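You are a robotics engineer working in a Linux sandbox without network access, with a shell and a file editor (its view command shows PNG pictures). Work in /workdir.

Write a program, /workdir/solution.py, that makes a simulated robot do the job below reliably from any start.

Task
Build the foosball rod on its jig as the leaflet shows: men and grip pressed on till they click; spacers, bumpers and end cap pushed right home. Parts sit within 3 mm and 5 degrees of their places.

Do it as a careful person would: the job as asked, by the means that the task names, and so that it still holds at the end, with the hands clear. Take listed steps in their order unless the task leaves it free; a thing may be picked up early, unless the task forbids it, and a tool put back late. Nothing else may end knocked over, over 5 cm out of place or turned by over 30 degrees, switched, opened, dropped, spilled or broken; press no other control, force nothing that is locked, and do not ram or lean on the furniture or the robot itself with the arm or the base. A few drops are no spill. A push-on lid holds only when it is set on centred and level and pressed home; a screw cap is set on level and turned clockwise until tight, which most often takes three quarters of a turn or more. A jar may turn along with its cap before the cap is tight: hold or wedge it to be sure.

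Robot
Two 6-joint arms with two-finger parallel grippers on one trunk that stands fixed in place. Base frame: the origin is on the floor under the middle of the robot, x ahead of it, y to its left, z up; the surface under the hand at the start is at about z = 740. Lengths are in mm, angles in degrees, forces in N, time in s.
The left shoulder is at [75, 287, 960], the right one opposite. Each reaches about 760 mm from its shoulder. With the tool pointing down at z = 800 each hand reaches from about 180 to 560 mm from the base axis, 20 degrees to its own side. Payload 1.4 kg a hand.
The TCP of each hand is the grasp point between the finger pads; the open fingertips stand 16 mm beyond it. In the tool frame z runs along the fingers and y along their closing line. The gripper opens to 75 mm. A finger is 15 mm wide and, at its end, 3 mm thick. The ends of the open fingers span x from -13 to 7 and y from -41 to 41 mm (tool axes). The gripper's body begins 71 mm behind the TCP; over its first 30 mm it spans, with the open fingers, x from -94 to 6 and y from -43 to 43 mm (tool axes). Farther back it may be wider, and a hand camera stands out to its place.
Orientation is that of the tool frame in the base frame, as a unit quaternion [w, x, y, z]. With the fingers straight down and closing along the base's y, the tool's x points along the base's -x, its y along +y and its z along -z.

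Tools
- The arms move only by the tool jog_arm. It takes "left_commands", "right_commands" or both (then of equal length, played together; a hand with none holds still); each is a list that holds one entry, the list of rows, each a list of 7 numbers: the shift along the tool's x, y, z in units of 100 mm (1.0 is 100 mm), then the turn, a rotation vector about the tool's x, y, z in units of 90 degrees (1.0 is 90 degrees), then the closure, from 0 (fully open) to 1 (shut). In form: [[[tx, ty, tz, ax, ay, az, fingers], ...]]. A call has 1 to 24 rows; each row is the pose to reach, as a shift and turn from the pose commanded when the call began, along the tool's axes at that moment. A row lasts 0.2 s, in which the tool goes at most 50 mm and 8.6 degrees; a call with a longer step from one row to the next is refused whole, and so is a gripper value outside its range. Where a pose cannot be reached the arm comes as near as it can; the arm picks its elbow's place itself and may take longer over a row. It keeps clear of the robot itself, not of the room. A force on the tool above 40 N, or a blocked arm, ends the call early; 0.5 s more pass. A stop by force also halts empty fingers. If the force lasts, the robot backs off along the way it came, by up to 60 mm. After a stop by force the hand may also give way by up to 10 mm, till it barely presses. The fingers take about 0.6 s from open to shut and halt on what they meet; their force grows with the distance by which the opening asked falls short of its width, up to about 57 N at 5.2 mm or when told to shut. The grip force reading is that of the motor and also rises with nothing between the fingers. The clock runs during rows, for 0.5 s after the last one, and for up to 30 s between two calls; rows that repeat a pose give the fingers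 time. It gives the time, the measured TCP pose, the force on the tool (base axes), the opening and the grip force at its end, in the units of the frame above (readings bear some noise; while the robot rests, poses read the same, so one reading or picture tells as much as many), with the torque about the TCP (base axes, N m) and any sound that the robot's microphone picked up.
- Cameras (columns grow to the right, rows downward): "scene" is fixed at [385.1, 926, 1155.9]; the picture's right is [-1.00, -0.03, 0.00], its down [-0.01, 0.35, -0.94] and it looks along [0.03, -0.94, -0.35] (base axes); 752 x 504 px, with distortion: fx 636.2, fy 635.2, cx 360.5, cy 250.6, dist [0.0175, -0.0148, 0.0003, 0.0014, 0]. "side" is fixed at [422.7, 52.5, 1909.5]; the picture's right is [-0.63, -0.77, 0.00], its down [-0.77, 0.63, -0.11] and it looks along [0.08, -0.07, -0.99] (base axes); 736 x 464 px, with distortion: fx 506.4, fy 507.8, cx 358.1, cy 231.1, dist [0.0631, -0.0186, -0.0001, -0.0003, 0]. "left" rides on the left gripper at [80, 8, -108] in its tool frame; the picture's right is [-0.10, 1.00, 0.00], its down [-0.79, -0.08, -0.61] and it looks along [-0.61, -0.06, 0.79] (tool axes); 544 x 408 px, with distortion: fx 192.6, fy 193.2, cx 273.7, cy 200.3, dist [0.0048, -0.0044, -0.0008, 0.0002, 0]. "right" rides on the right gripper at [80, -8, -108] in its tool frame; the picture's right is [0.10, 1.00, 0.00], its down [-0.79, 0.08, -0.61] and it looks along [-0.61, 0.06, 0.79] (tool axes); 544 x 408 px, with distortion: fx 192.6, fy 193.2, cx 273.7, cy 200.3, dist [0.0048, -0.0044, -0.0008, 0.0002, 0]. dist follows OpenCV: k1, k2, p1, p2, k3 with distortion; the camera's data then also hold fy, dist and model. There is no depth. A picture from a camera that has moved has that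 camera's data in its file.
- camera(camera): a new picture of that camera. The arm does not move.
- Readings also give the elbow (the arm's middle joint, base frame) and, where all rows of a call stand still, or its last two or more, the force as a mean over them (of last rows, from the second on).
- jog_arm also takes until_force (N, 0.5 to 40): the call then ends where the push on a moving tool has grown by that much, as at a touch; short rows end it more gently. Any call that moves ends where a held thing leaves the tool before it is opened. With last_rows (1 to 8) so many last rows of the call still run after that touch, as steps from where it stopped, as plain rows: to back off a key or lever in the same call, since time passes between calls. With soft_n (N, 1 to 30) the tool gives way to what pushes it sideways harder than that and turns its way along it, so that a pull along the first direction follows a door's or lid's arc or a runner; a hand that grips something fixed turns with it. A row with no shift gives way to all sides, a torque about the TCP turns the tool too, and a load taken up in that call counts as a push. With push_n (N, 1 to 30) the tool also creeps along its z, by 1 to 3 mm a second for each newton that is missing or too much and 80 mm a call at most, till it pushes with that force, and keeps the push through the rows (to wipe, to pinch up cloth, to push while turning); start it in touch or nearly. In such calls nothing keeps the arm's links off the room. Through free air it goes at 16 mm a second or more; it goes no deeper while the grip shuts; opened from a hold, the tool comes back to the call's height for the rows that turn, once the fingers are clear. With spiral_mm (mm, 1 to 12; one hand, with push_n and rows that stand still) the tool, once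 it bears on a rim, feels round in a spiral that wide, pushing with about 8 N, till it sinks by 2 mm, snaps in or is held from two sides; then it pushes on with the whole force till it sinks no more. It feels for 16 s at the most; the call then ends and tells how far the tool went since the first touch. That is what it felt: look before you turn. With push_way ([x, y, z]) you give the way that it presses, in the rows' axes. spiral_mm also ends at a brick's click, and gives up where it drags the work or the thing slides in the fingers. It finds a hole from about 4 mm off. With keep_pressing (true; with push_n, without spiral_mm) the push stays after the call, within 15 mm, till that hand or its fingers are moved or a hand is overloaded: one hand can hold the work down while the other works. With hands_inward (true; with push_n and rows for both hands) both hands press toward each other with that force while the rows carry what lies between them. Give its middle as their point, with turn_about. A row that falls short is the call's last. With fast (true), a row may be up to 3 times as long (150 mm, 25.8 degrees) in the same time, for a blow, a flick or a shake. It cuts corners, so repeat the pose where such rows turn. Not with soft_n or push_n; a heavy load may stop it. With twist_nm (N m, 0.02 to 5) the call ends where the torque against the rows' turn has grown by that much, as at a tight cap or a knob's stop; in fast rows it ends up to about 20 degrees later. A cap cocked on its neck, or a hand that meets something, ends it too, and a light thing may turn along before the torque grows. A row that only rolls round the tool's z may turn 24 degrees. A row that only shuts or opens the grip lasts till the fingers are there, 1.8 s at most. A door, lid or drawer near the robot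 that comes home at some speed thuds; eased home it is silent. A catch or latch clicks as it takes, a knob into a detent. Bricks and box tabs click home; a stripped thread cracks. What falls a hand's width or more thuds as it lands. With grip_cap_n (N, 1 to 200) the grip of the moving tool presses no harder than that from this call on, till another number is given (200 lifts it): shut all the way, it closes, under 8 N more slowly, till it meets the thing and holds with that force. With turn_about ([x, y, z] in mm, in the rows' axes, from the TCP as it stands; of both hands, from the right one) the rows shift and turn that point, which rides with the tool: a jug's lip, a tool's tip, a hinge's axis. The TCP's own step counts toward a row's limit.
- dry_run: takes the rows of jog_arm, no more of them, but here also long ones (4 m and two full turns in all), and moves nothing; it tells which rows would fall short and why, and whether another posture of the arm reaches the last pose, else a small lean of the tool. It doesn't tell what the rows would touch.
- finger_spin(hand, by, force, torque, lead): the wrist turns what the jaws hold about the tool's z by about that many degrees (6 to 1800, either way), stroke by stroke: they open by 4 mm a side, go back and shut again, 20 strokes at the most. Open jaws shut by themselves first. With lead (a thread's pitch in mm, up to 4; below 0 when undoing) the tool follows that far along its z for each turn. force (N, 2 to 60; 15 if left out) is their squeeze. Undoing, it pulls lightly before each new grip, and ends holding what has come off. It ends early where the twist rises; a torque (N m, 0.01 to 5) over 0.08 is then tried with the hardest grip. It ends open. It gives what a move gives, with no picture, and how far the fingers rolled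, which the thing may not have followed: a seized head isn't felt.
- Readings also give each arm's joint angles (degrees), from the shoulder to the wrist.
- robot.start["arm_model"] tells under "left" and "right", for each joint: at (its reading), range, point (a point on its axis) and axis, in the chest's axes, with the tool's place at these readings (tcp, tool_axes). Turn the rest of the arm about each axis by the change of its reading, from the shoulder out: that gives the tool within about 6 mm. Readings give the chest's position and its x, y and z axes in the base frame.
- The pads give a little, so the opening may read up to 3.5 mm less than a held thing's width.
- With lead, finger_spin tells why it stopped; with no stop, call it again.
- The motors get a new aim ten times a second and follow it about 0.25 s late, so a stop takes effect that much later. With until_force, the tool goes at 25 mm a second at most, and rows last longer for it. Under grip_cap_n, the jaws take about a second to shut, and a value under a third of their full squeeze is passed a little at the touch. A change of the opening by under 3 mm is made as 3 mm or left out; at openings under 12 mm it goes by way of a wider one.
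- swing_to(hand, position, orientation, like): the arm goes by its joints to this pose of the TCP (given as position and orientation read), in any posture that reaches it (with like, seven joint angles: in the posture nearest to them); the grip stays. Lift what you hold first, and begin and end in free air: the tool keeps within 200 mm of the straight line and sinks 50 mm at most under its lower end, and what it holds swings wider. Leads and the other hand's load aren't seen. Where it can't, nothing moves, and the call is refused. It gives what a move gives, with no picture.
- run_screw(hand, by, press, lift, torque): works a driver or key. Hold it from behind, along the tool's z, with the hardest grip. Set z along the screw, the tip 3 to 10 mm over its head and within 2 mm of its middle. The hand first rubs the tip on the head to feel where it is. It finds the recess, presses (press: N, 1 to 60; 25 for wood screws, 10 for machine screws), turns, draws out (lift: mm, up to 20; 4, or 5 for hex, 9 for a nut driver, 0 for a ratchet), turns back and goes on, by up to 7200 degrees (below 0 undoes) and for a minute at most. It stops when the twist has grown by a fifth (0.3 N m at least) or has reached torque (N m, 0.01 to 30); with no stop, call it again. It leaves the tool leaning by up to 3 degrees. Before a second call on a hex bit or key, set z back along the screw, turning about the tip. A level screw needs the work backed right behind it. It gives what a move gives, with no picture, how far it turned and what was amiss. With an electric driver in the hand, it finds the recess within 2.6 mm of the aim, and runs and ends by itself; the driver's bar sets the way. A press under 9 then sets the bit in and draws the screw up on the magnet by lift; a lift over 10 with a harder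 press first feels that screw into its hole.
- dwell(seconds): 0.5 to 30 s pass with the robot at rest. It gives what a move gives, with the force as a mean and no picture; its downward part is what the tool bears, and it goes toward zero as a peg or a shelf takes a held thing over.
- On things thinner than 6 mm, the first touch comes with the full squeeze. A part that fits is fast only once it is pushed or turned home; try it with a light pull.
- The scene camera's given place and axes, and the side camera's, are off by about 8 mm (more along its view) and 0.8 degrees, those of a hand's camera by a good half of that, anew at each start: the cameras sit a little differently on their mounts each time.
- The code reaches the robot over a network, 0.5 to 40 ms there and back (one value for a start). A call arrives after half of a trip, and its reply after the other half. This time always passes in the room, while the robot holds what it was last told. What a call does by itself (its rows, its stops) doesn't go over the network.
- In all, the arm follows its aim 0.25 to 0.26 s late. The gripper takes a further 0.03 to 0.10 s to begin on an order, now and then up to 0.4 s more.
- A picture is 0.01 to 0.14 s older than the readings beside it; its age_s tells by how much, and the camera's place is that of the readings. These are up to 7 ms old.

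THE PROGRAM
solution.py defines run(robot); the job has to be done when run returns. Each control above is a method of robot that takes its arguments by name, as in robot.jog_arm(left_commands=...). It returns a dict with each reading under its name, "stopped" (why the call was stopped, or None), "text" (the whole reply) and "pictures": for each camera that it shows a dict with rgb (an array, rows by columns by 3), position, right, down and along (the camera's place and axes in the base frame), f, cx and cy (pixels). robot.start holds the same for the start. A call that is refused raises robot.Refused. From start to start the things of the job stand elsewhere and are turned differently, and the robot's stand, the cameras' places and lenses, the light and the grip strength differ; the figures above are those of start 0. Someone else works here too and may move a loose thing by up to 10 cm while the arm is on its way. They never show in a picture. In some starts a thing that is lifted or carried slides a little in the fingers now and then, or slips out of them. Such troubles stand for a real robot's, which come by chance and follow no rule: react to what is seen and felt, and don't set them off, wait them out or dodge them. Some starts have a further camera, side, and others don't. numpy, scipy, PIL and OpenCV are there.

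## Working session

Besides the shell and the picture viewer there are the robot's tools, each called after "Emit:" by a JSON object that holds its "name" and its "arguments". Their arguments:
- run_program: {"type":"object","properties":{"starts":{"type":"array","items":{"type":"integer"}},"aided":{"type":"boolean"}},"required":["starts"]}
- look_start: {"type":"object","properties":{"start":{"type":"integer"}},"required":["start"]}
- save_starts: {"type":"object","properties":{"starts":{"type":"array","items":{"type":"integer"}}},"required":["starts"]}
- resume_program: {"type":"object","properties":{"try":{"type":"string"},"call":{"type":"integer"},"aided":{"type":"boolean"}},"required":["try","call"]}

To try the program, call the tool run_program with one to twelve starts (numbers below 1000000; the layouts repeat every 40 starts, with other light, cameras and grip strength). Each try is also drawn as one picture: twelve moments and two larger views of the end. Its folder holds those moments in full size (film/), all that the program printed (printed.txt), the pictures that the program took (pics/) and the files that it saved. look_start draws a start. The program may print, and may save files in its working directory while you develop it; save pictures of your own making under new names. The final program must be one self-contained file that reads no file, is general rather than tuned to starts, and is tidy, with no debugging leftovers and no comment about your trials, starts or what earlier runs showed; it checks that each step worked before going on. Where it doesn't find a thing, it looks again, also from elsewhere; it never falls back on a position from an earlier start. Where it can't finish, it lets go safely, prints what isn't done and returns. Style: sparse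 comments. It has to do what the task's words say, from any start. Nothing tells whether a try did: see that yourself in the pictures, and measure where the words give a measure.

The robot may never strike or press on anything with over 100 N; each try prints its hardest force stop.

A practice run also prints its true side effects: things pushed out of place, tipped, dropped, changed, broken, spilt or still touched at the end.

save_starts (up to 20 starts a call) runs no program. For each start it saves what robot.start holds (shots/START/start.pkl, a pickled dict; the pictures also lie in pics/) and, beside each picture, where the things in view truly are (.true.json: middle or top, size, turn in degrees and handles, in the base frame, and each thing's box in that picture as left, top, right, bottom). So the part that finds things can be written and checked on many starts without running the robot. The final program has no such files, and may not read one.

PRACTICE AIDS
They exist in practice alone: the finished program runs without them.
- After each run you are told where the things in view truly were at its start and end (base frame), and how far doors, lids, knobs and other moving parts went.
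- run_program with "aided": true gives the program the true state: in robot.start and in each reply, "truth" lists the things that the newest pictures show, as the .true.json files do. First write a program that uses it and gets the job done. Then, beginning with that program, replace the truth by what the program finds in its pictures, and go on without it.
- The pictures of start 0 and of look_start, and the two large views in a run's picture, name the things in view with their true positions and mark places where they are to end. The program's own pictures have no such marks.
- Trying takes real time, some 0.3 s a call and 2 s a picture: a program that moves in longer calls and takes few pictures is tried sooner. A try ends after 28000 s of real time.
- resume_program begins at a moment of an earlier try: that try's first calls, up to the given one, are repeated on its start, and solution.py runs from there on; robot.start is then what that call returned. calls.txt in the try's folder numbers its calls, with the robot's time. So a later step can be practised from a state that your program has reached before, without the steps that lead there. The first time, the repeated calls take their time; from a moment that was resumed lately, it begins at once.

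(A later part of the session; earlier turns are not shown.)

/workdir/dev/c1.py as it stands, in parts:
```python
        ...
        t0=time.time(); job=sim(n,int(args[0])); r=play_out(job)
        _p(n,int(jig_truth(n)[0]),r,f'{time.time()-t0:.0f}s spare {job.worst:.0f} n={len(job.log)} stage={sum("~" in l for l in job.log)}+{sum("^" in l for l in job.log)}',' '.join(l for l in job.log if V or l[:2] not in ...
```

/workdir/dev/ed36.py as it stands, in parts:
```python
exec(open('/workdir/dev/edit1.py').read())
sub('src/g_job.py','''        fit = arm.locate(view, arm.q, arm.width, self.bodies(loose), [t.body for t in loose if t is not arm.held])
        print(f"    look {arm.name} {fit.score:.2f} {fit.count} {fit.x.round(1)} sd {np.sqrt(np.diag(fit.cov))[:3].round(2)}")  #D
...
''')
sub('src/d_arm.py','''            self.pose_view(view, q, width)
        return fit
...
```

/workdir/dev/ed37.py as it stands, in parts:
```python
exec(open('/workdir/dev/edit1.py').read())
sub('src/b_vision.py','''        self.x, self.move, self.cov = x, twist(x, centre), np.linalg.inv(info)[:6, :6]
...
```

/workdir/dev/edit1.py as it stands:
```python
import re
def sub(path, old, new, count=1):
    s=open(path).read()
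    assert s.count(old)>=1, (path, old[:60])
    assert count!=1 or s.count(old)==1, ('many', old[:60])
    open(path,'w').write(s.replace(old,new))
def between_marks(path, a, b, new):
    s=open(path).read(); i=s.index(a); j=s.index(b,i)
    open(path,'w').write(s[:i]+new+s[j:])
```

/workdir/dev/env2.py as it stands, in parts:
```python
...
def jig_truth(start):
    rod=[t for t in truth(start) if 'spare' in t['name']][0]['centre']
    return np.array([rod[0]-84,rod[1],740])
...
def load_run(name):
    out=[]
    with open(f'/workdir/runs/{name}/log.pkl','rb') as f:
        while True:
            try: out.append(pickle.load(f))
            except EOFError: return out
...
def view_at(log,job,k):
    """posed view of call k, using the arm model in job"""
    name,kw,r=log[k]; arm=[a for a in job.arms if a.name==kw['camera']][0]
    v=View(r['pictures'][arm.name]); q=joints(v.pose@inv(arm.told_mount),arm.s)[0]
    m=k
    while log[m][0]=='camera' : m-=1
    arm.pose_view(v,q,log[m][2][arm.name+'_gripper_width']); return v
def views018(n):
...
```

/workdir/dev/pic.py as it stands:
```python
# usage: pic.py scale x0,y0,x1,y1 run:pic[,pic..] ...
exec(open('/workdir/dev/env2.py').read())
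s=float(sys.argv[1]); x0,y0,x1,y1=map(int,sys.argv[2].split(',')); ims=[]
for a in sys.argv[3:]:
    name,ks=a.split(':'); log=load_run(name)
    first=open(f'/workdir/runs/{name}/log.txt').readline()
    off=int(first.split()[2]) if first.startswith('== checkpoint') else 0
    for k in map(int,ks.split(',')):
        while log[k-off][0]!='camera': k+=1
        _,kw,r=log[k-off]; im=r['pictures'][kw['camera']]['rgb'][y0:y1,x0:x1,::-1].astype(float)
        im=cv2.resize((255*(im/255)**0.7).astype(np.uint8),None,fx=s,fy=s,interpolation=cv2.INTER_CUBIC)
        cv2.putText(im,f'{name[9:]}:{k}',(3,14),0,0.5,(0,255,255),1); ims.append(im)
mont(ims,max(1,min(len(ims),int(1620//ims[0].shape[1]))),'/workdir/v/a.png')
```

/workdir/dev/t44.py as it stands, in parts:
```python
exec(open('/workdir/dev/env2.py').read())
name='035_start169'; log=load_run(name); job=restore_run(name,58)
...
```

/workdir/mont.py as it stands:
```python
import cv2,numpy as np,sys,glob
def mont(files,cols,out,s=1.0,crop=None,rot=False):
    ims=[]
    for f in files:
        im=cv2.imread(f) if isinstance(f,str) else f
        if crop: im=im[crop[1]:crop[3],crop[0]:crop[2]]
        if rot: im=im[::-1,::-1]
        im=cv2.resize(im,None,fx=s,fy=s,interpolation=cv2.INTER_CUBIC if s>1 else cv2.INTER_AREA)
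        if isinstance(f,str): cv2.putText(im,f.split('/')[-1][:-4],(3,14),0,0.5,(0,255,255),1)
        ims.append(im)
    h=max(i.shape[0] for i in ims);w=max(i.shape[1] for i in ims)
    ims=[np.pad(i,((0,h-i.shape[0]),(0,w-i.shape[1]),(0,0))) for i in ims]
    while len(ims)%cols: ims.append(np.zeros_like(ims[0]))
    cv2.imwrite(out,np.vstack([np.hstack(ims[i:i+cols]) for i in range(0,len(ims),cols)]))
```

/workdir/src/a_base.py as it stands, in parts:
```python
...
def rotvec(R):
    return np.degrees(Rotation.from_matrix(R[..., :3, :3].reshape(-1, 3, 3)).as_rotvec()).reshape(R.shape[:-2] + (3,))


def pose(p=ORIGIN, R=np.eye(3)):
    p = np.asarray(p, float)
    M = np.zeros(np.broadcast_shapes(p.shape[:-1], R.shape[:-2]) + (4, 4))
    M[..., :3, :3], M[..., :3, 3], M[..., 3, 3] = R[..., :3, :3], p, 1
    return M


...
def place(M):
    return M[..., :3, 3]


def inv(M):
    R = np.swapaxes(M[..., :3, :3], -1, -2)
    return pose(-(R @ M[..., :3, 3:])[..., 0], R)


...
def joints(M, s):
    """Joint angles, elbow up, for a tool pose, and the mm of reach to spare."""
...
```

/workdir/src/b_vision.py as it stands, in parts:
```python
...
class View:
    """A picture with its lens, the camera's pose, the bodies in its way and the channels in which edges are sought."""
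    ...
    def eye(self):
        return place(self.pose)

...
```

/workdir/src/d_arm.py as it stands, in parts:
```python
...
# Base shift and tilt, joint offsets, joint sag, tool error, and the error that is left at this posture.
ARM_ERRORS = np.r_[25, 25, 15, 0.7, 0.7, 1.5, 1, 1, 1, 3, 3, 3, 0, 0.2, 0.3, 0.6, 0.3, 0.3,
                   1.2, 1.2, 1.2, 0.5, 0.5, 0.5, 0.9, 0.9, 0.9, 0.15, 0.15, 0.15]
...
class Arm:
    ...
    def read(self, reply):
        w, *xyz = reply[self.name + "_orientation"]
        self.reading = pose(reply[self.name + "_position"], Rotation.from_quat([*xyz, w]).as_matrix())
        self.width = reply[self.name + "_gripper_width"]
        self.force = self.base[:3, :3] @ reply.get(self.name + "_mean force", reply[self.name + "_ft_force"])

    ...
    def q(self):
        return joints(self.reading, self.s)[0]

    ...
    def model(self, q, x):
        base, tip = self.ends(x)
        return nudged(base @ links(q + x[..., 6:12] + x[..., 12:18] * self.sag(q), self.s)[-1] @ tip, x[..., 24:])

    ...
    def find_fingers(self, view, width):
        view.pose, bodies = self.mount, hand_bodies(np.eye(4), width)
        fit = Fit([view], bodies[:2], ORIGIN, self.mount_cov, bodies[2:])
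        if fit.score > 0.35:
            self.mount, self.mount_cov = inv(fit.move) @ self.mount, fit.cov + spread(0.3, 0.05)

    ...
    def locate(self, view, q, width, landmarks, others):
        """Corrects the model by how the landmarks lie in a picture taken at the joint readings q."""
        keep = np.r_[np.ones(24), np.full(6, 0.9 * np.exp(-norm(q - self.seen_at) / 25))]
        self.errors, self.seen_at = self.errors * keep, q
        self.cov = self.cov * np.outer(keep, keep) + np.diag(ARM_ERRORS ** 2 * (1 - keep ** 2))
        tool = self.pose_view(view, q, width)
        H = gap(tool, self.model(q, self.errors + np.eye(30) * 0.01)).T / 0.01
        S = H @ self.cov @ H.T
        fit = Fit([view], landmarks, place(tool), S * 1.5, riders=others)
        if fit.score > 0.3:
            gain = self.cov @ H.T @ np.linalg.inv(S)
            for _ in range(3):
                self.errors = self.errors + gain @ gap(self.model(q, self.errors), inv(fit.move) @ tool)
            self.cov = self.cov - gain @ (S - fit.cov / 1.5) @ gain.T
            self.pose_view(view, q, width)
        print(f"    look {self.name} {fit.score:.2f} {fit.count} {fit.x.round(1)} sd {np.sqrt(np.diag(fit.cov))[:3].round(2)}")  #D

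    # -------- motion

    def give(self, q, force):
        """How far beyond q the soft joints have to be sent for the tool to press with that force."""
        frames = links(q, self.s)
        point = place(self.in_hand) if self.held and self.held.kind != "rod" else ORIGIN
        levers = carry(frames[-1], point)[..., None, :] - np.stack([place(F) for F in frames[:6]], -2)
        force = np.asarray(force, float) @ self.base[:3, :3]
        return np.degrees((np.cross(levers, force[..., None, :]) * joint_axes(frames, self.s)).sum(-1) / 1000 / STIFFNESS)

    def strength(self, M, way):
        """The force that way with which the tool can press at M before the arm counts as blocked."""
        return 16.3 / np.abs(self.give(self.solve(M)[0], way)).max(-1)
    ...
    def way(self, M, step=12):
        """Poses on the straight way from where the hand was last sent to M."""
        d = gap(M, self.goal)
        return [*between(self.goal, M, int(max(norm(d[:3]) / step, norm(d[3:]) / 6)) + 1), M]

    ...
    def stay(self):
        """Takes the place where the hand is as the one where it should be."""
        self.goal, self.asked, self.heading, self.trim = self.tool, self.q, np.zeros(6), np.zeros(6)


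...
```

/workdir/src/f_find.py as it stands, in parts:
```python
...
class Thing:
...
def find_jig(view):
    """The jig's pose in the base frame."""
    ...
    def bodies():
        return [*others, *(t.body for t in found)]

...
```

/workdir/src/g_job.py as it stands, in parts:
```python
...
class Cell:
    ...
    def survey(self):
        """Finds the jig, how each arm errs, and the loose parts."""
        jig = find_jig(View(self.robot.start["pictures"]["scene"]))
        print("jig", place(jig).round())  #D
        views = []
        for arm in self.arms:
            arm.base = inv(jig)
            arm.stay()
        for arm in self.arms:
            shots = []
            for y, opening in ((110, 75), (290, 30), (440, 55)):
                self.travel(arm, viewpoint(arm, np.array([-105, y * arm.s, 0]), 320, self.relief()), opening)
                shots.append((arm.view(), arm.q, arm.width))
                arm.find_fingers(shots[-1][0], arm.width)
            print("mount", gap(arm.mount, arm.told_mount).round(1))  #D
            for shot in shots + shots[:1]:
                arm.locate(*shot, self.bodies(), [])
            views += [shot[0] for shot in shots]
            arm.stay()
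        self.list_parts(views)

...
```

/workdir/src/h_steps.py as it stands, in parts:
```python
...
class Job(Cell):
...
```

View /workdir/v/a.png

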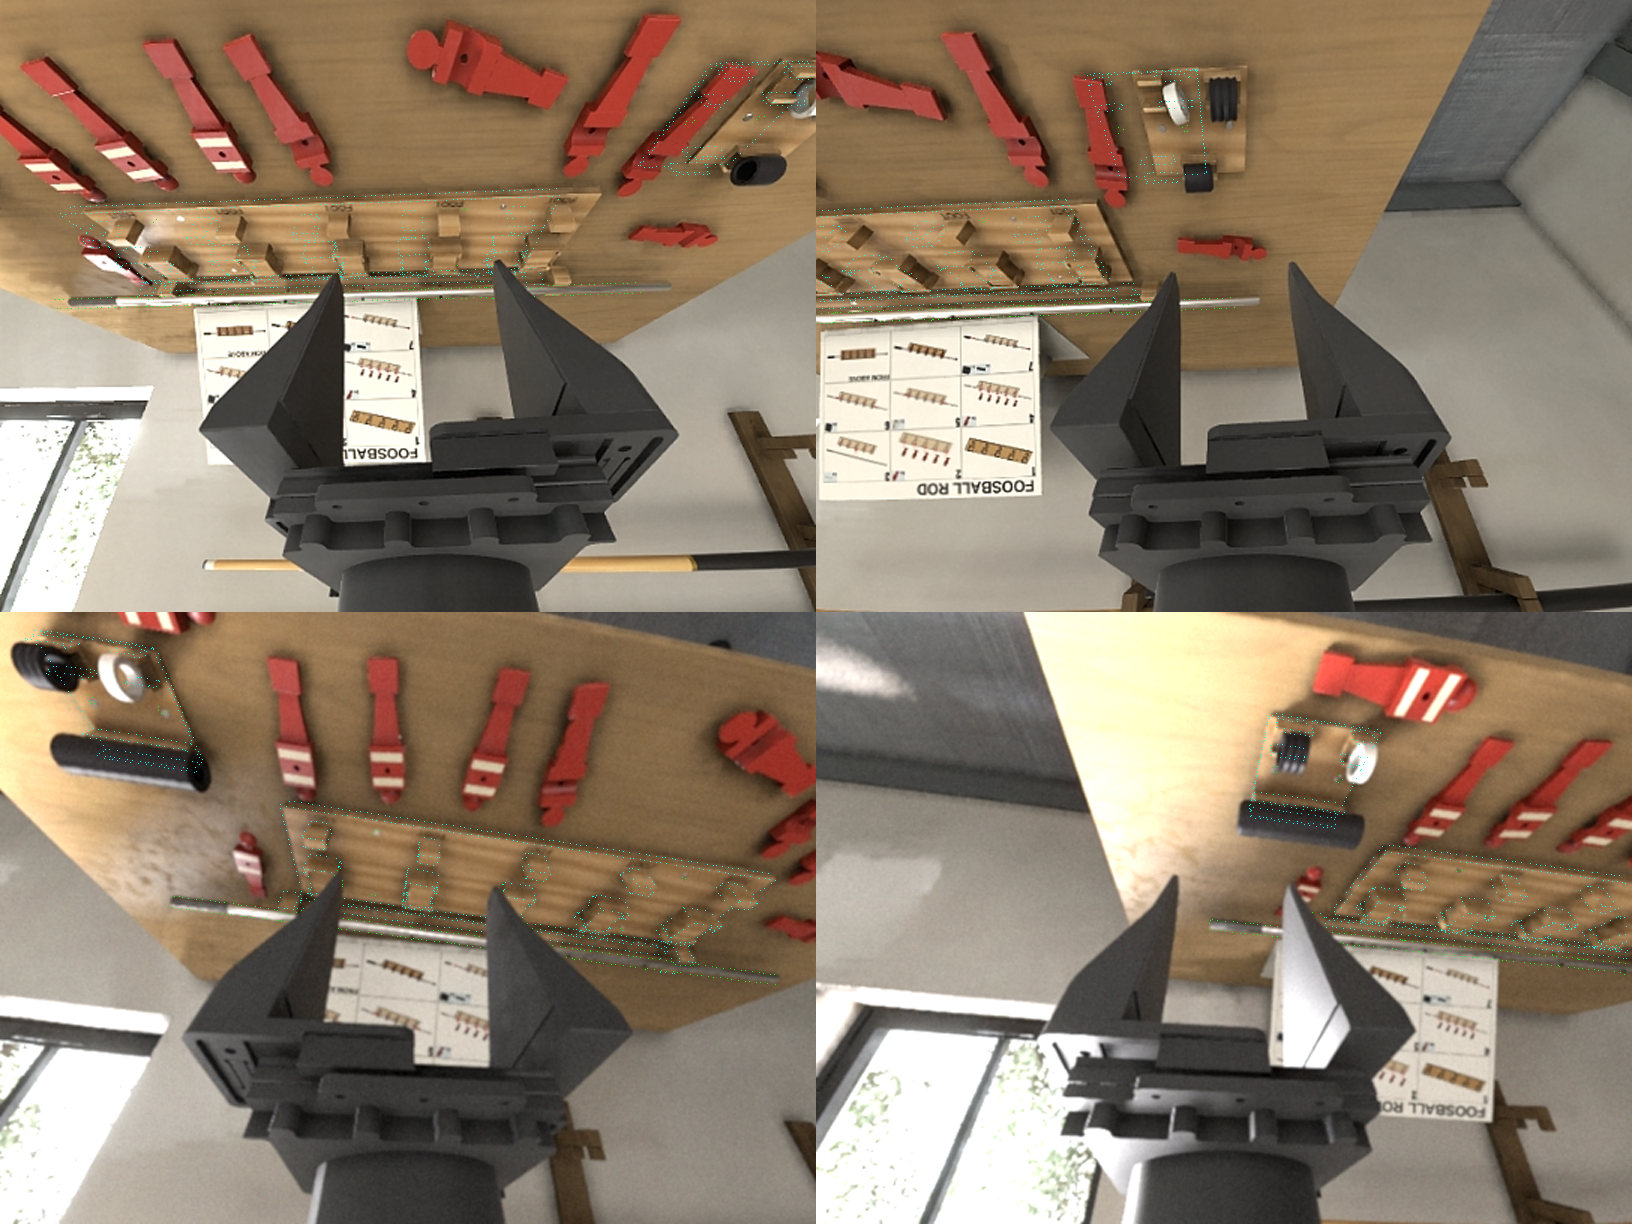

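```bash
cd /workdir; cat > dev/t45.py <<'EOF'
exec(open('/workdir/dev/env2.py').read())
_p=print
LAST=[]
def print(*a,**k):
    if 'look' in str(a[0]): LAST.append(float(a[0].split()[2]))
def load_head(name,count=14):
    out=[]
    with open(f'/workdir/runs/{name}/log.pkl','rb') as f:
        for _ in range(count): out.append(pickle.load(f))
    return out
class R0:
    def __init__(s,st): s.start=st
def shots_of(name):
    log=load_head(name); job=Job(R0(log[0][2])); jig=find_jig(View(log[0][2]['pictures']['scene'])); out=[]
    for arm,ks in zip(job.arms,((3,5,7),(9,11,13))):
        arm.base=inv(jig); shots=[]
        for k in ks:
            v=View(log[k][2]['pictures'][arm.name]); q=joints(v.pose@inv(arm.told_mount),arm.s)[0]; w=log[k-1][2][arm.name+'_gripper_width']
            arm.find_fingers(v,w); shots.append((v,q,w))
        out.append((arm,shots))
    return job,jig,out
if sys.argv[0].endswith('t45.py'):
  for name in sys.argv[1:]:
    n=int(name.split('start')[1])
    try: job,jig,out=shots_of(name)
    except Exception as e: _p(name,'skip',repr(e)[:50]); continue
    _p(name,'jig err',(place(jig)-jig_truth(n)).round(),rotvec(jig).round(1))
    for arm,shots in out:
        res=[]; t0=time.time()
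        for y in (0,-20,20,-40,40,-60,60):
            sd=ARM_ERRORS.copy(); sd[1]=10
            arm.errors,arm.cov=np.eye(30)[1]*y,np.diag(sd**2); LAST.clear()
            for shot in shots+shots[:1]: arm.locate(*shot,job.bodies(),[])
            res.append((np.mean(LAST),place(arm.model(shots[1][1],arm.errors))))
        b=max(res,key=lambda r:r[0])
        _p('   ',arm.name[0],' '.join(f"{s:.2f}@{(p-b[1])[1]:.0f}" for s,p in res),f'{time.time()-t0:.0f}s',flush=True)
EOF
(OMP_NUM_THREADS=1 python3 dev/t45.py $(ls runs | grep -E "^035") > v/o1.txt 2>&1 &) ; OMP_NUM_THREADS=1 python3 dev/t45.py $(ls runs | grep -E "^034") > v/o2.txt 2>&1; sleep 8; cat v/o1.txt v/o2.txt
```

```text
035_start160 jig err [ 0. -4.  3.] [-0.1  0.  -0.2]
    l 0.55@0 0.55@-0 0.55@0 0.54@-0 0.55@0 0.37@-36 0.55@0 4s
    r 0.56@0 0.57@0 0.57@0 0.57@-0 0.57@0 0.57@-0 0.57@0 4s
035_start161 skip KeyError('left')
035_start162 jig err [ 6. 14. 21.] [ 1.1 -0.4 -0.1]
    l 0.51@0 0.51@0 0.51@0 0.51@0 0.51@0 0.51@0 0.32@72 4s
    r 0.49@-0 0.49@0 0.49@0 0.49@-0 0.49@0 0.33@-58 0.49@0 5s
035_start163 jig err [5. 0. 1.] [-0.1  0.  -0.1]
    l 0.59@0 0.59@-0 0.59@0 0.40@-30 0.59@0 0.36@-37 0.59@0 4s
    r 0.53@0 0.53@0 0.52@0 0.53@-0 0.53@0 0.53@-0 0.29@89 4s
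035_start164 jig err [12.  7. 13.] [ 0.3 -1.1 -0.3]
    l 0.49@-0 0.49@0 0.49@-0 0.48@-0 0.49@-0 0.43@-1 0.31@40 4s
    r 0.43@0 0.43@-0 0.43@0 0.43@-0 0.43@0 0.32@-35 0.29@58 4s
035_start165 jig err [-3.  0. 11.] [-0.2 -0.5  0.2]
    l 0.58@0 0.58@0 0.58@0 0.58@-0 0.58@-1 0.41@-31 0.39@88 4s
    r 0.52@0 0.52@-0 0.52@0 0.52@-0 0.52@0 0.39@-32 0.37@45 4s
035_start166 skip KeyError('left')
035_start167 jig err [ 14. -12. -12.] [ 0.1 -0.5  0. ]
    l 0.51@0 0.51@-0 0.51@0 0.51@-0 0.38@120 0.51@0 0.27@72 4s
    r 0.55@0 0.55@-0 0.55@-0 0.55@-0 0.55@-0 0.55@-0 0.39@119 4s
035_start168 jig err [ 0. 10. 13.] [ 0.7 -0.7  0.3]
    l 0.57@-0 0.58@0 0.57@-0 0.58@0 0.57@0 0.36@-41 0.58@0 4s
    r 0.44@0 0.44@-0 0.44@0 0.32@-25 0.44@0 0.29@-64 0.27@42 4s
035_start169 jig err [ 14. -23.  14.] [ 0.3 -0.1  0.3]
    l 0.62@0 0.62@0 0.33@47 0.62@0 0.42@47 0.62@0 0.41@87 4s
    r 0.46@0 0.46@-0 0.40@0 0.46@-0 0.33@32 0.46@-0 0.32@123 4s
035_start170 jig err [-7. -6. -3.] [-0.4 -0.7  0. ]
    l 0.61@0 0.61@-0 0.61@0 0.60@-0 0.61@0 0.61@-0 0.39@77 4s
    r 0.52@-0 0.52@-0 0.52@-0 0.52@-0 0.52@0 0.52@-0 0.38@118 4s
034_start128 jig err [-12.   3.  -2.] [-0.4 -0.2  0.7]
    l 0.58@-0 0.58@-0 0.58@0 0.58@-0 0.58@-0 0.35@-74 0.58@0 4s
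    r 0.48@0 0.49@0 0.49@0 0.49@-0 0.48@0 0.33@-45 0.35@32 4s
034_start129 jig err [  6.  -2. -12.] [0.2 0.3 0.4]
    l 0.62@0 0.62@0 0.62@0 0.62@0 0.62@-0 0.62@0 0.50@120 4s
    r 0.60@0 0.60@-0 0.60@0 0.60@-0 0.60@0 0.60@-0 0.45@120 4s
034_start130 jig err [-11.  13.  15.] [ 0.8 -0.2  0.7]
    l 0.63@0 0.64@0 0.63@0 0.63@-0 0.64@0 0.43@-41 0.63@0 4s
    r 0.58@0 0.58@-0 0.58@0 0.58@-0 0.58@0 0.40@-61 0.57@0 4s
034_start131 jig err [ 12.   8. -11.] [-0.2 -0.1 -0.6]
    l 0.63@0 0.63@-0 0.63@0 0.63@-0 0.63@0 0.37@-90 0.63@0 4s
    r 0.56@0 0.56@-0 0.56@0 0.56@-0 0.56@0 0.36@-88 0.38@39 4s
034_start132 jig err [-7. 25.  0.] [ 0.6 -0.7  0.1]
    l 0.61@0 0.61@0 0.61@0 0.61@0 0.61@0 0.39@-120 0.61@0 4s
    r 0.57@0 0.57@-0 0.57@0 0.57@-0 0.57@0 0.39@-48 0.57@0 4s
034_start134 skip KeyError('left')
034_start135 skip KeyError('left')
034_start137 skip KeyError('left')
034_start139 jig err [  4.  10. -13.] [-0.4 -0.3 -0.4]
    l 0.61@0 0.61@-0 0.61@0 0.61@-0 0.61@0 0.38@-60 0.61@0 4s
    r 0.56@0 0.56@0 0.56@0 0.35@-94 0.56@-0 0.35@-54 0.56@-0 4s
034_start142 skip KeyError('left')
034_start143 jig err [ 8. 20. -2.] [ 0.7 -0.7  0.3]
    l 0.59@0 0.59@-0 0.59@0 0.59@-0 0.59@0 0.36@-61 0.59@0 4s
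    r 0.49@0 0.49@-0 0.49@0 0.35@-31 0.49@0 0.32@-89 0.49@0 4s
034_start145 jig err [ 19. -13.  -9.] [-0.4 -0.  -1. ]
    l 0.55@0 0.55@-0 0.55@0 0.55@-0 0.41@120 0.55@0 0.34@83 4s
    r 0.45@0 0.45@0 0.45@0 0.45@-0 0.45@-0 0.30@-82 0.32@31 4s
```

```bash
cd /workdir; cat > dev/ed38.py <<'EOF'
exec(open('/workdir/dev/edit1.py').read())
sub('src/d_arm.py','ARM_ERRORS = np.r_[25, 25, 15,','ARM_ERRORS = np.r_[25, 10, 15,')
sub('src/d_arm.py','''        """Corrects the model by how the landmarks lie in a picture taken at the joint readings q."""''','''        """Corrects the model by how the landmarks lie in a picture taken at the joint readings q. Returns how well they fit."""''')
sub('src/d_arm.py','''sd {np.sqrt(np.diag(fit.cov))[:3].round(2)}")  #D
''','''sd {np.sqrt(np.diag(fit.cov))[:3].round(2)}")  #D
        return fit.score

    def lock_on(self, shots, landmarks):
        """Sets up the model from the first pictures, trying several shifts along the jig, since its edges repeat that way."""
        outcomes = []
        for y in (0, -20, 20, -40, 40, -60, 60):
            self.errors, self.cov = np.eye(30)[1] * y, np.diag(ARM_ERRORS ** 2)
            outcomes.append((sum(self.locate(*shot, landmarks, []) for shot in shots + shots[:1]), self.errors, self.cov))
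        _, self.errors, self.cov = max(outcomes, key=lambda outcome: outcome[0])
        for shot in shots:
            self.locate(*shot, landmarks, [])
        self.stay()
''')
sub('src/g_job.py','''            for shot in shots + shots[:1]:
                arm.locate(*shot, self.bodies(), [])
            views += [shot[0] for shot in shots]
            arm.stay()
''','''            arm.lock_on(shots, self.bodies())
            views += [shot[0] for shot in shots]
''')
EOF
python3 dev/ed38.py; grep -n "grip at" runs/035_start160/log.txt; awk '/^grip at/{f=1} f' runs/035_start160/log.txt | grep -v "^    travel\|^    settle\|look right\|look left" | cut -c1-170 | head -120
```

```text
822:grip at [-121. -395.   31.] [ 0.01  1.   -0.  ] right grasp 202 cost 2.7
920:grip at [-121. -394.   31.] [-0.  1. -0.] right grasp 215 cost 2.7
985:grip at [-121. -393.   31.] [0. 1. 0.] right grasp 22 cost 3.0
grip at [-121. -395.   31.] [ 0.01  1.   -0.  ] right grasp 202 cost 2.7
    [pic 724]    travel [ 0.1 -0.8  0.4 -0.1  0.2 -0. ]
    refind 0.70 116 [ 0.6 -0.1  0.2 -0.4  0.  -0.4]
    refind 0.68 141 [-0.3  0.2  0.2  0.2  0.9  0.4]
    gripped 30.4 0 [-2.7  0.2 -1.6  0.1 -0.3 -0.2]
    [pic 735]    in hand 0 0.74 103 [ 0.6  0.2  0.6  0.2 -0.4 -0.4] 0.74 0.74 0.74 0.74 0.75
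    [pic 737]    in hand 0 0.52 83 [ 0.4 -0.1  1.1  0.2 -1.3 -0.4] 0.52 0.53 0.51 0.52 0.61
    backward -0.02
TAP [0.5 0. ] [0. 0.]
    [pic 740]    in hand 0 0.57 103 [ 0.4 -0.2  1.7  0.1 -0.5 -0.4] 0.57 0.51 0.51
    before [-1.2 -1.2 -1.4] [-0.01  1.    0.01]
    [pic 744]    in hand 0 0.57 102 [ 0.4 -0.2  1.7  0.1 -0.5 -0.4] 0.57 0.53 0.52
    before [-0.3 -0.1 -0.5] [-0.01  1.    0.02]
    TRUE [  -0.31 -526.05   46.27] 
    enter 2.5 2.7 [-0.19 -2.4  -1.2 ] 29.1 
    bore [4.1 1.9 3.8] [ 0.3  4.5 60.8]
    enter 5.5 3.0 [ 0.82 -5.39 -2.11] 29.1 
    enter 9.0 2.1 [  2.13 -10.89  -2.22] 29.1 
    [pic 749]    in hand 0 0.51 83 [ 0.4 -0.1  1.   0.2 -1.4 -0.4] 0.51 0.50 0.51 0.49 0.62
    backward 0.04
TAP [0.5 0. ] [0.2 2.2]
    [pic 753]    in hand 0 0.49 82 [ 0.3 -0.2  1.4  0.1 -1.2 -0.4] 0.49 0.49 0.48
    before [-0.4 -1.4 -1.5] [-0.01  1.    0.01]
    [pic 757]    in hand 0 0.50 82 [ 0.3 -0.1  1.3  0.1 -1.2 -0.4] 0.50 0.50 0.49
    before [-0.2 -0.8 -1.4] [-0.01  1.    0.01]
    [pic 761]    in hand 0 0.51 82 [ 0.4 -0.2  1.4  0.1 -1.1 -0.4] 0.51 0.50 0.49
    before [ 1.  -0.3  2. ] [-0.02  1.    0.02]
    TRUE [   0.35 -526.33   46.64] 
    enter 2.5 0.3 [ 0.71 -3.2  -1.2 ] 29.1 
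    bore [-0.9 -0.6  1.8] [-0.4  1.2 58.8]
    enter 5.5 -0.2 [ 0.52 -7.1  -0.61] 29.1 
    enter 9.0 1.0 [-0.68 -8.4  -0.71] 29.1 
    [pic 766]    in hand 0 0.51 82 [ 0.3 -0.1  1.3  0.1 -1.3 -0.4] 0.51 0.50 0.50 0.49 0.60
    backward 0.02
TAP [1.5 0.5] [-0.1  1.7]
    [pic 770]    in hand 2 0.57 102 [ 0.4 -0.2  1.6  0.1 -0.5 -0.4] 0.50 0.51 0.57
    before [-2.7 -2.3  0.1] [-0.03  1.    0.03]
    [pic 774]    in hand 0 0.51 82 [-0.  -0.1  0.3  0.  -0.4 -0.1] 0.51 0.51 0.50
    before [-0.1 -0.8  1.1] [-0.02  1.    0.03]
    [pic 778]    in hand 0 0.51 82 [-0.1 -0.1  0.3  0.  -0.5 -0.1] 0.51 0.51 0.51
    before [ 0.5 -0.2  0.1] [-0.02  1.    0.03]
    TRUE [  -0.47 -526.14   45.89] 
    enter 2.5 0.2 [ 0.51 -3.9  -0.81] 29.1 
    bore [-0.8 -0.8  2.1] [-1.4  0.1 59.1]
    enter 5.5 -0.2 [ 2.32 -7.49 -1.41] 29.1 
    enter 9.0 0.3 [  1.33 -10.29  -3.42] 29.1 
    [pic 783]    in hand 2 0.57 100 [-0.  -0.1  0.3  0.  -0.  -0.1] 0.51 0.51 0.57 0.48 0.56
    backward 0.06
Trouble with the right grip: the grip is the wrong way round.
== checkpoint 783 t=1126.6 cpu=79
    stage at [-121.  -395.    30.6] [-70. -70. -69.] 0.23619601604449939
    [pic 791]    in hand 0 0.73 86 [ 0.   0.2 -1.7  0.1  1.4 -0.2] 0.73 0.73 0.71 0.71 0.73
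    refind 0.72 115 [-0.5  1.5  0.3  0.6  0.  -0.2]
missing []
grip at [-121. -394.   31.] [-0.  1. -0.] right grasp 215 cost 2.7
    [pic 811]    travel [-0.3  0.7  1.4 -0.1  0.  -0.1]
    refind 0.75 115 [-0.2 -0.9  0.6 -5.6 -1.7 -1.9]
    refind 0.72 127 [ 0.   0.6  0.1 -2.9 -0.4  0.8]
    gripped 29.8 0 [-0.9  0.9 -0.1  0.   0.3 -0.4]
    [pic 821]    in hand 0 0.75 105 [ 0.6  0.2  1.6  0.2 -0.6 -0.7] 0.75 0.75 0.75 0.76 0.75
    [pic 823]    in hand 0 0.50 89 [-0.  -0.1  0.3  0.1 -0.2 -0.2] 0.50 0.50 0.50 0.50 0.56
    backward 0.04
TAP [0.5 0. ] [0. 0.]
    [pic 828]    in hand 0 0.53 110 [-0.  -0.1  0.5  0.1 -0.1 -0.2] 0.53 0.53 0.52
    before [-0.7 -1.3 -1.9] [0.   1.   0.01]
    [pic 832]    in hand 0 0.53 108 [-0.  -0.1  0.4  0.1 -0.2 -0.2] 0.53 0.53 0.53
    before [ 0.1 -1.8  0.9] [0.   1.   0.01]
    [pic 834]    in hand 0 0.53 109 [-0.  -0.1  0.4  0.1 -0.2 -0.2] 0.53 0.53 0.53
    before [ 0.1 -1.4  0. ] [0.   1.   0.01]
    TRUE [  -0.49 -527.37   47.34] 
    enter 2.5 0.4 [ 0.71 -3.6  -1.71] 32.6 
    bore [ 0.2 -0.3  2.1] [-0.1 -0.  59.1]
    enter 5.5 1.1 [-0.68 -5.5  -0.51] 32.6 
    enter 9.0 0.3 [  1.23 -10.39  -1.62] 32.6 
    [pic 839]    in hand 0 0.53 117 [-0.1 -0.1  0.2  0.1 -0.2 -0.3] 0.53 0.53 0.53 0.50 0.59
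    backward 0.06
Trouble with the right grip: the grip is the wrong way round.
== checkpoint 839 t=1211.2 cpu=83
    stage at [-121.  -395.    30.6] [-70. -70. -69.] 0.2358466476453832
    [pic 847]    in hand 0 0.74 108 [ 0.1  0.1 -0.5  0.2  0.1 -0.6] 0.74 0.74 0.74 0.76 0.76
    refind 0.75 114 [-0.9  0.9  1.2  2.1 -0.3 -0.3]
    rod 0.46 1478 [-0.4  0.1 -0.8 -0.   0.2 -0.1] pins 13.0 -45.0 0.19 at [-0.4  0.1 -0.3 -0.   0.2 -0.1]
missing []
grip at [-121. -393.   31.] [0. 1. 0.] right grasp 22 cost 3.0
    [pic 873]    travel [0.5 0.5 0.2 0.3 0.1 0.2]
    refind 0.72 117 [-0.3 -0.2  0.1 -0.7 -0.2 -0.5]
    refind 0.71 133 [-0.1  0.1 -0.  -0.5  0.   0.1]
    gripped 31.4 0 [-2.2  0.1 -0.3  0.4  0.5  0. ]
    [pic 884]    in hand 0 0.69 95 [ 0.8  0.1  1.   0.1  0.8 -0.4] 0.69 0.69 0.69 0.70 0.71
    [pic 886]    in hand 0 0.53 92 [ 0.8 -0.   1.2  0.   1.1 -0.3] 0.53 0.54 0.52 0.54 0.40
    backward -0.06
TAP [0.5 0. ] [0. 0.]
    [pic 891]    in hand 0 0.51 92 [ 0.8 -0.1  1.4  0.   1.  -0.3] 0.51 0.51 0.49
    before [-0.2 -3.4  0.9] [0. 1. 0.]
    [pic 895]    in hand 0 0.50 93 [ 0.7  0.   1.   0.1  0.8 -0.4] 0.50 0.49 0.50
    before [-1.6  0.3 -1.3] [0. 1. 0.]
    [pic 897]    in hand 0 0.51 92 [ 0.8  0.   1.1  0.   0.9 -0.3] 0.51 0.52 0.48
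    before [-0.2  0.2 -0.2] [0. 1. 0.]
    TRUE [  -0.71 -525.79   47.34] 
    enter 2.5 3.9 [ 0.91 -3.6  -1.  ] 28.8 
    bore [ 0.2 -0.1  5.6] [-0.2  0.1 62.6]
    enter 5.5 22.0 [-0.39 -2.4  -2.  ] 31.4 
RESULT [ 0.9  0.4 80.2] True
    drive 0.0 12 54.9 [ 0.2 -0.3 -1.1 -0.1 -0.7] [ 0.82 -1.67 -1.12] 31.4 
    drive 3.0 8 51.2 [ 0.1 -0.4 -0.7  0.3 -0.5] [ 1.21 -2.7  -0.6 ] 31.4 
    drive 6.0 8 49.8 [ 0.3 -0.7 -0.6 -0.1 -0.7] [ 0.42 -6.9  -0.41] 31.4 
    drive 9.0 8 45.2 [-0.1 -0.8 -0.5  0.3 -0.5] [-0.48 -7.8   1.19] 31.4 
    drive 6.8 16 30.0 [-0.2 -0.1 -0.8  0.5 -0.8] [ 0.61 -5.1   0.09] 31.4 
    drive 4.1 30 3.4 [ 0.4  0.  -1.   0.1 -1. ] [ 0.21 -3.5  -0.01] 31.4 
    drive 2.5 5 3.3 [ 0.3  0.  -1.   0.1 -1.2] [-0.15 -2.27  0.04] 31.4 
    drive 5.5 5 2.7 [ 0.4  0.1 -0.9  0.3 -0.9] [ 0.62 -4.87 -0.79] 31.4 
    drive 8.5 5 -0.4 [ 0.4  0.  -0.4  0.3 -0.3] [ 1.11 -8.62 -0.33] 31.4 
    drive 11.5 5 -0.4 [ 0.1  0.1 -0.4 -0.5 -0.5] [  1.3  -13.04  -0.17] 31.4 
    HEARD 910 heard: snap
  STOP stopped in row 4 (right hand): the arm was blocked; the commanded pose is now the measured one
    drive 22 5 8.9 [ 0.8 -0.2 -1.7  0.  -1.4] [  0.69 -22.18  -0.5 ] 31.4 
    refind 0.62 124 [ 1.   1.5  0.8 -0.  -0.1  0.3]
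    left at [   1.  -440.    48.2] True
== checkpoint 915 t=1329.8 cpu=89
    rod 0.46 1483 [-0.2 -0.2 -0.8  0.   0.3  0.2] pins 13.0 -42.0 0.15 at [-0.2 -0.2 -0.3  0.   0.3  0.2]
```

```bash
cd /workdir; python3 dev/pic.py 2.5 170,90,380,290 035_start160:735,737,749,783,821,823,839,884,886
```

```text
(no output)
```

View /workdir/v/a.png

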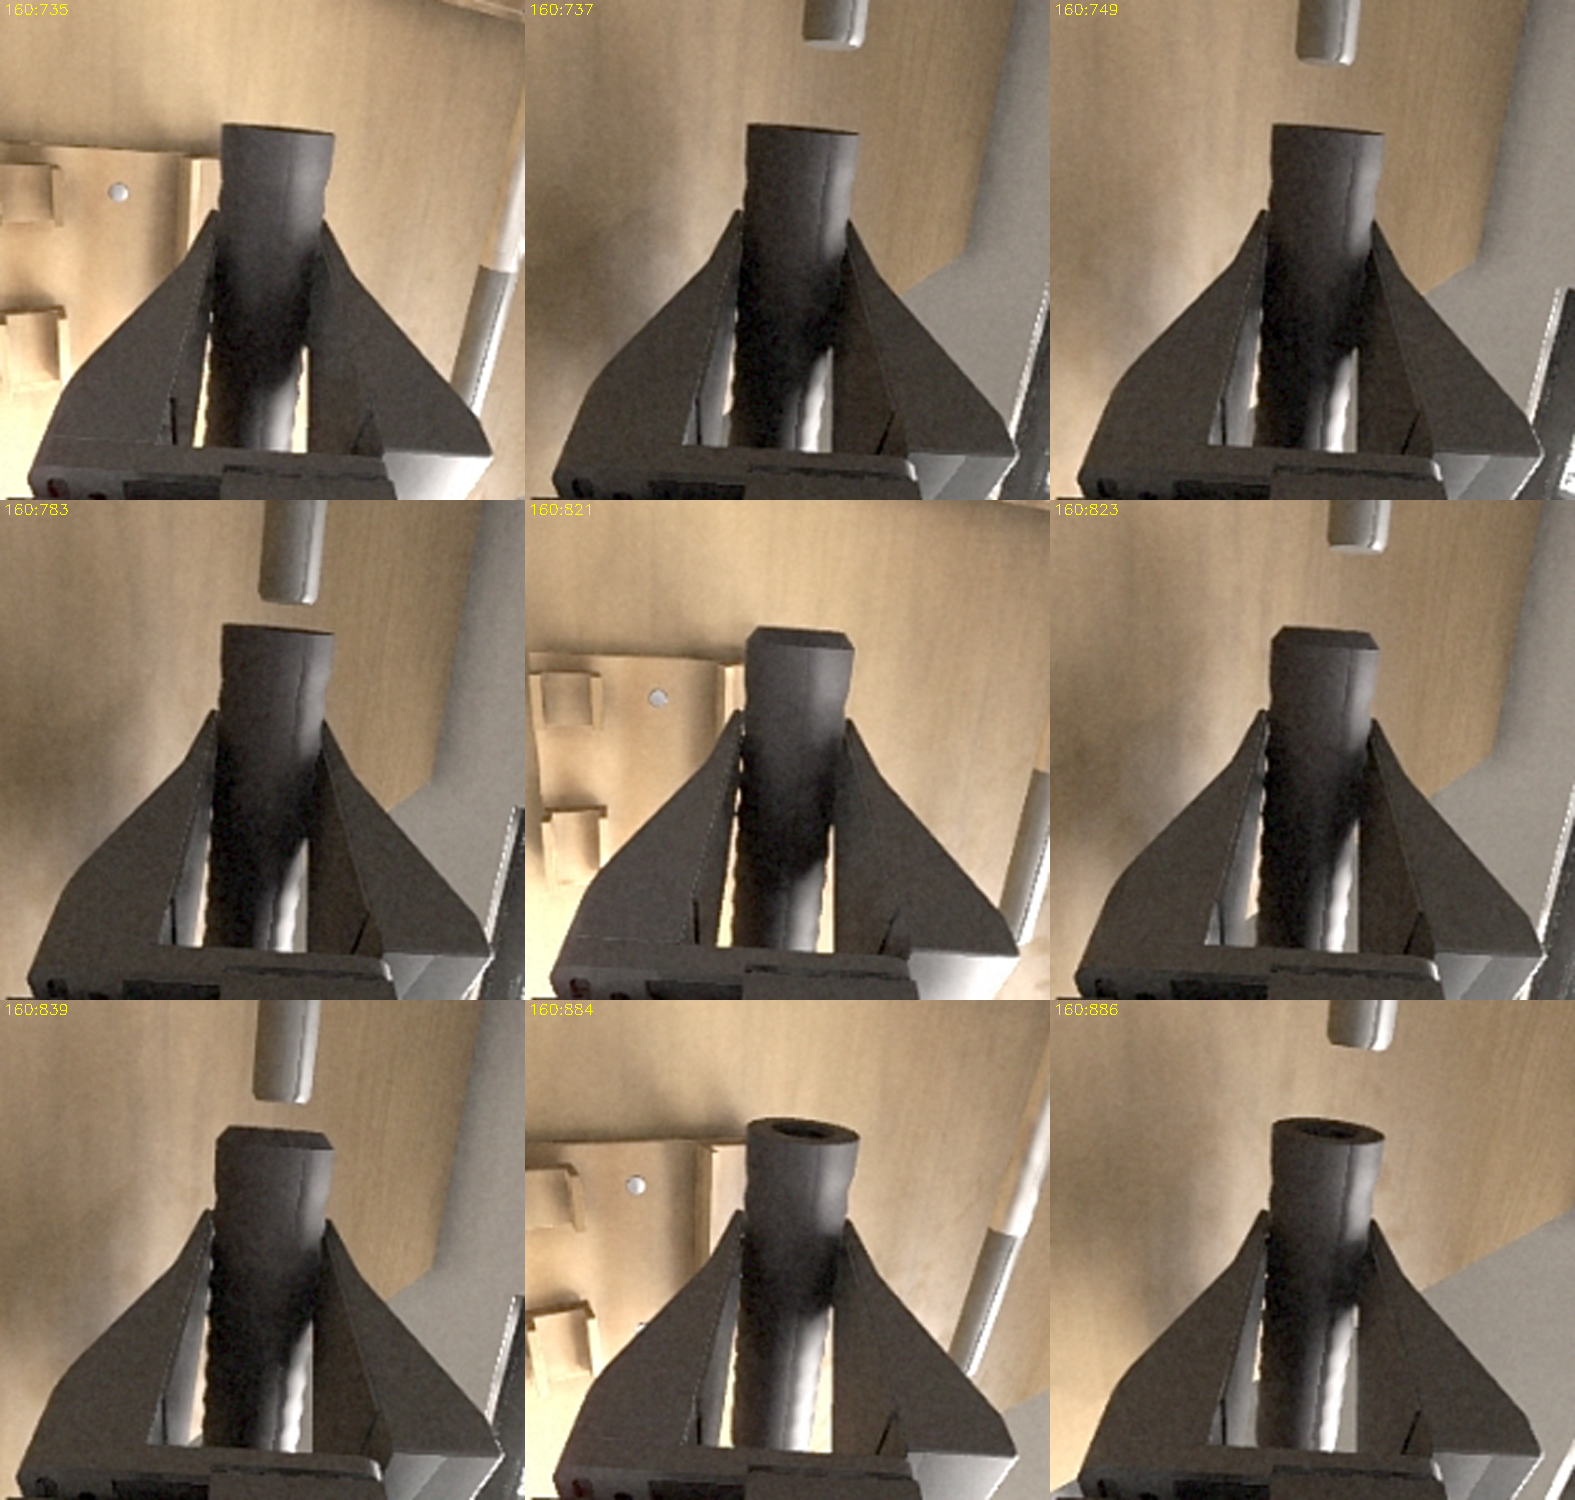

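```bash
cd /workdir; f() { grep -v "^    travel\|^    settle\|look right\|look left\|   shell \[" runs/$1/log.txt | grep -B$3 -A$4 "$2" | cut -c1-150; }; f 035_start160 "Trouble with the plain" 6 2; echo ======; f 035_start160 "spacer slipped" 14 0; echo =====; f 035_start160 "spacer sits" 22 0;  echo =====; f 035_start162 "plain shell doesn't" 24 0; echo =====; f 035_start162 "spacer sits" 16 0
```

```text
      end [ 0. -0.  1.] -0.15 9.8
   tube [-188. -420.   26.] cap [-185. -420.   25.] [-0.02 -0.05 -1.  ] area 409 fit 0.40 133
missing []
== checkpoint 25 t=51.3 cpu=14
plain at [-134.  178.] -6 left grasp 4 -> 4
    refind 0.08 232 [11.9  0.6  0.9 -0.2 -0.8  0.7]
Trouble with the plain shells: the plain shell isn't where it was expected.
== checkpoint 27 t=58.0 cpu=15
missing []
======
    [pic 374]    in hand 0 0.54 204 [ 0.2  0.1  0.3 -0.1 -0.   0.4] 0.54 0.54 0.54
    over [-0.2  0.2  1.1  0.2  0.5 -0. ]
    [pic 376]    in hand 0 0.48 200 [ 0.3  0.1  0.1  0.2 -0.3 -0. ] 0.48 0.48 0.48
    down [ 2.2 -0.4  1.  -0.6  0.6  0.2] [-1.  -0.3  1.5]
    HEARD 377 heard: snap
    press 19 [-2.2 -1.  -0. ]
== checkpoint 381 t=545.6 cpu=51
spacer at [-181.  380.   17.] [ 0.15  0.98 -0.13] left grasp 12 cost 1.0
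    [pic 384]    travel [ 1.2 -0.6  1.8  0.2 -0.1  0.1]
    refind 0.56 94 [ -0.7  -2.9   0.3 -11.8   1.6  -1.1]
    refind 0.40 118 [ -0.8  -2.6   0.2 -15.7   3.3  -2.1]
    gripped 23.0 0 [-1.6  0.3 -0.4 -0.1  0.6  0.2]
    [pic 396]    in hand 0 0.19 104 [ 0.1  0.   0.3  0.   1.3 -0. ] 0.19 0.19 0.17 0.21 0.21
  STOP stopped in row 9 (left hand): the held thing left the tool; the commanded pose is now the measured one
Trouble with the left spacer: the spacer slipped out of the hand.
=====
    press 19 [-2.2 -1.  -0. ]
== checkpoint 381 t=545.6 cpu=51
spacer at [-181.  380.   17.] [ 0.15  0.98 -0.13] left grasp 12 cost 1.0
    [pic 384]    travel [ 1.2 -0.6  1.8  0.2 -0.1  0.1]
    refind 0.56 94 [ -0.7  -2.9   0.3 -11.8   1.6  -1.1]
    refind 0.40 118 [ -0.8  -2.6   0.2 -15.7   3.3  -2.1]
    gripped 23.0 0 [-1.6  0.3 -0.4 -0.1  0.6  0.2]
    [pic 396]    in hand 0 0.19 104 [ 0.1  0.   0.3  0.   1.3 -0. ] 0.19 0.19 0.17 0.21 0.21
  STOP stopped in row 9 (left hand): the held thing left the tool; the commanded pose is now the measured one
Trouble with the left spacer: the spacer slipped out of the hand.
== checkpoint 397 t=575.2 cpu=52
   threaded spacer 1 252.0 -0.54 fit 0.10 3.8
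   threaded spacer -1 252.0 -0.56 fit 0.12 -3.4
   tube [-188.  392.   12.] spacer [-178.  392.    9.] [-0.05 -0.05  1.  ] area 352 fit 0.65 274
   tube [-188.  392.   12.] spacer [-178.  392.    9.] [-0.05 -0.02  1.  ] area 362 fit 0.67 300
missing []
spacer at [-178.  392.    8.] [-0. -0.  1.] left grasp 539 cost 1.9
    [pic 431]    travel [-0.9  0.3 -0.4 -0.  -0.2  0.2]
    refind 0.52 89 [-0.3 -2.8 -2.1 -0.2  1.1 -3. ]
    refind 0.48 95 [ 0.1  1.6  0.8  1.  -1.4  1.3]
    gripped 25.9 0 [-0.2  0.1 -0.2 -0.3 -0.1 -1.6]
    [pic 443]    in hand 0 0.57 108 [-0.4  0.  -0.8  0.  -3.2 -0. ] 0.57 0.57 0.56 0.50 0.58
Trouble with the left spacer: the spacer sits badly in the hand.
=====
    refind 0.69 211 [-0.3  0.1 -0.   0.1 -0.   0.2]
    gripped 29.2 0 [ 0.4  1.3  0.4  0.1 -0.3 -0. ]
    [pic 136]    in hand 0 0.60 197 [-0.4  0.   0.2  0.1  0.3 -0.1] 0.60 0.60 0.60 0.60 0.60
    [pic 138]    in hand 0 0.57 198 [-0.2  0.1 -0.2  0.1  0.2 -0.3] 0.57 0.57 0.57 0.56 0.57
    [pic 140]    in hand 0 0.57 199 [-0.4  0.1 -0.  -0.1  0.2 -0.1] 0.57 0.57 0.56
    over [ 0.5  0.1 -0.4  0.3 -0.3  0.1]
    [pic 142]    in hand 0 0.57 196 [-0.2  0.1 -0.1  0.1 -0.2 -0.2] 0.57 0.56 0.57
    down [-1.2 -0.3  2.6 -0.5  0.2 -0.2] [-3.2 -0.7  3.3]
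    [pic 148]    in hand 0 0.56 200 [-0.4  0.   0.   0.   0.1 -0.2] 0.56 0.56 0.56
    over [ 1.  -0.3  0.1  0.2  0.3  0.1]
    [pic 153]    in hand 0 0.58 199 [-0.5  0.1  0.1 -0.   0.1 -0.1] 0.58 0.57 0.58
    over [-0.4 -1.  -0.7  0.2  0.7  0.1]
    [pic 157]    in hand 0 0.56 198 [-0.3  0.1 -0.1 -0.1  0.2 -0.3] 0.56 0.56 0.56
    over [ 0.4 -0.3 -0.2  0.3  0.3  0.3]
    [pic 159]    in hand 0 0.56 196 [-0.2  0.1 -0.1  0.1 -0.  -0.3] 0.56 0.56 0.56
    down [-1.1  0.3  2.7 -0.8  1.1  0.1] [-3.9 -1.2  4.1]
    [pic 162]    in hand 0 0.55 198 [-0.4  0.1  0.   0.1 -0.1 -0.3] 0.55 0.55 0.55
    over [-0.1  0.3 -1.7 -0.1  0.5  0. ]
    [pic 164]    in hand 0 0.55 195 [-0.4  0.1  0.   0.  -0.2 -0.3] 0.55 0.55 0.56
    down [-0.5 -0.3  2.9 -0.4  1.6  0.2] [-6.9 -2.1  5.6]
    [pic 167]    in hand 0 0.57 198 [-0.4  0.   0.1  0.1  0.1 -0.3] 0.57 0.57 0.57
    over [ 0.6  0.4 -0.9 -0.   1.1 -0. ]
    [pic 169]    in hand 0 0.55 198 [-0.3  0.  -0.1  0.1 -0.2 -0.3] 0.55 0.54 0.55
    down [-0.6 -0.6  3.1 -0.5  1.   0.1] [-4.  -1.1  4.6]
Trouble with the plain shells: the plain shell doesn't go home.
=====
    [pic 444]    in hand 0 0.63 409 [ 1.4 -0.2  0.1 -0.6  1.7  1.1] 0.63 0.63 0.63 0.63 0.63
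    [pic 447]    in hand 0 0.64 410 [ 1.2 -0.2  0.1 -0.4  1.9  1. ] 0.64 0.64 0.64
    over [-0.   1.   0.5  0.   0.4 -0.2]
    [pic 449]    in hand 0 0.64 407 [ 1.3 -0.2  0.  -0.3  1.9  0.6] 0.64 0.64 0.64
    down [ 0.6 -0.6  0.8  0.2  0.4  0.1] [-1.5  0.7  1.9]
    press 19 [-2.6  1.5  2. ]
    HEARD 451 heard: snap
    press 25 [-2.2  1.   4. ]
== checkpoint 455 t=679.0 cpu=67
spacer at [-153.  395.    8.] [ 0. -0. -1.] left grasp 399 cost 1.3
    [pic 457]    travel [ 0.2  0.7 -1.1  0.1  0.  -0. ]
    refind 0.56 115 [ 3.1 -1.2  1.7  1.4 12.3 -1.6]
    refind 0.49 131 [-1.2  0.9 -0.1  0.8  4.2 -0.9]
    gripped 25.7 0 [-0.3 -0.2 -1.4 -0.1  0.2 -0.2]
    [pic 471]    in hand 0 0.30 41 [ 0.5 -0.1  1.   0.  -1.1 -0. ] 0.30 0.30 0.31 0.12 0.55
    [pic 474]    in hand 4 0.47 111 [  4.2  -0.2   1.3   0.2 -14.2   0.2] 0.14 0.14 0.14 0.43 0.47
Trouble with the left spacer: the spacer sits badly in the hand.
```

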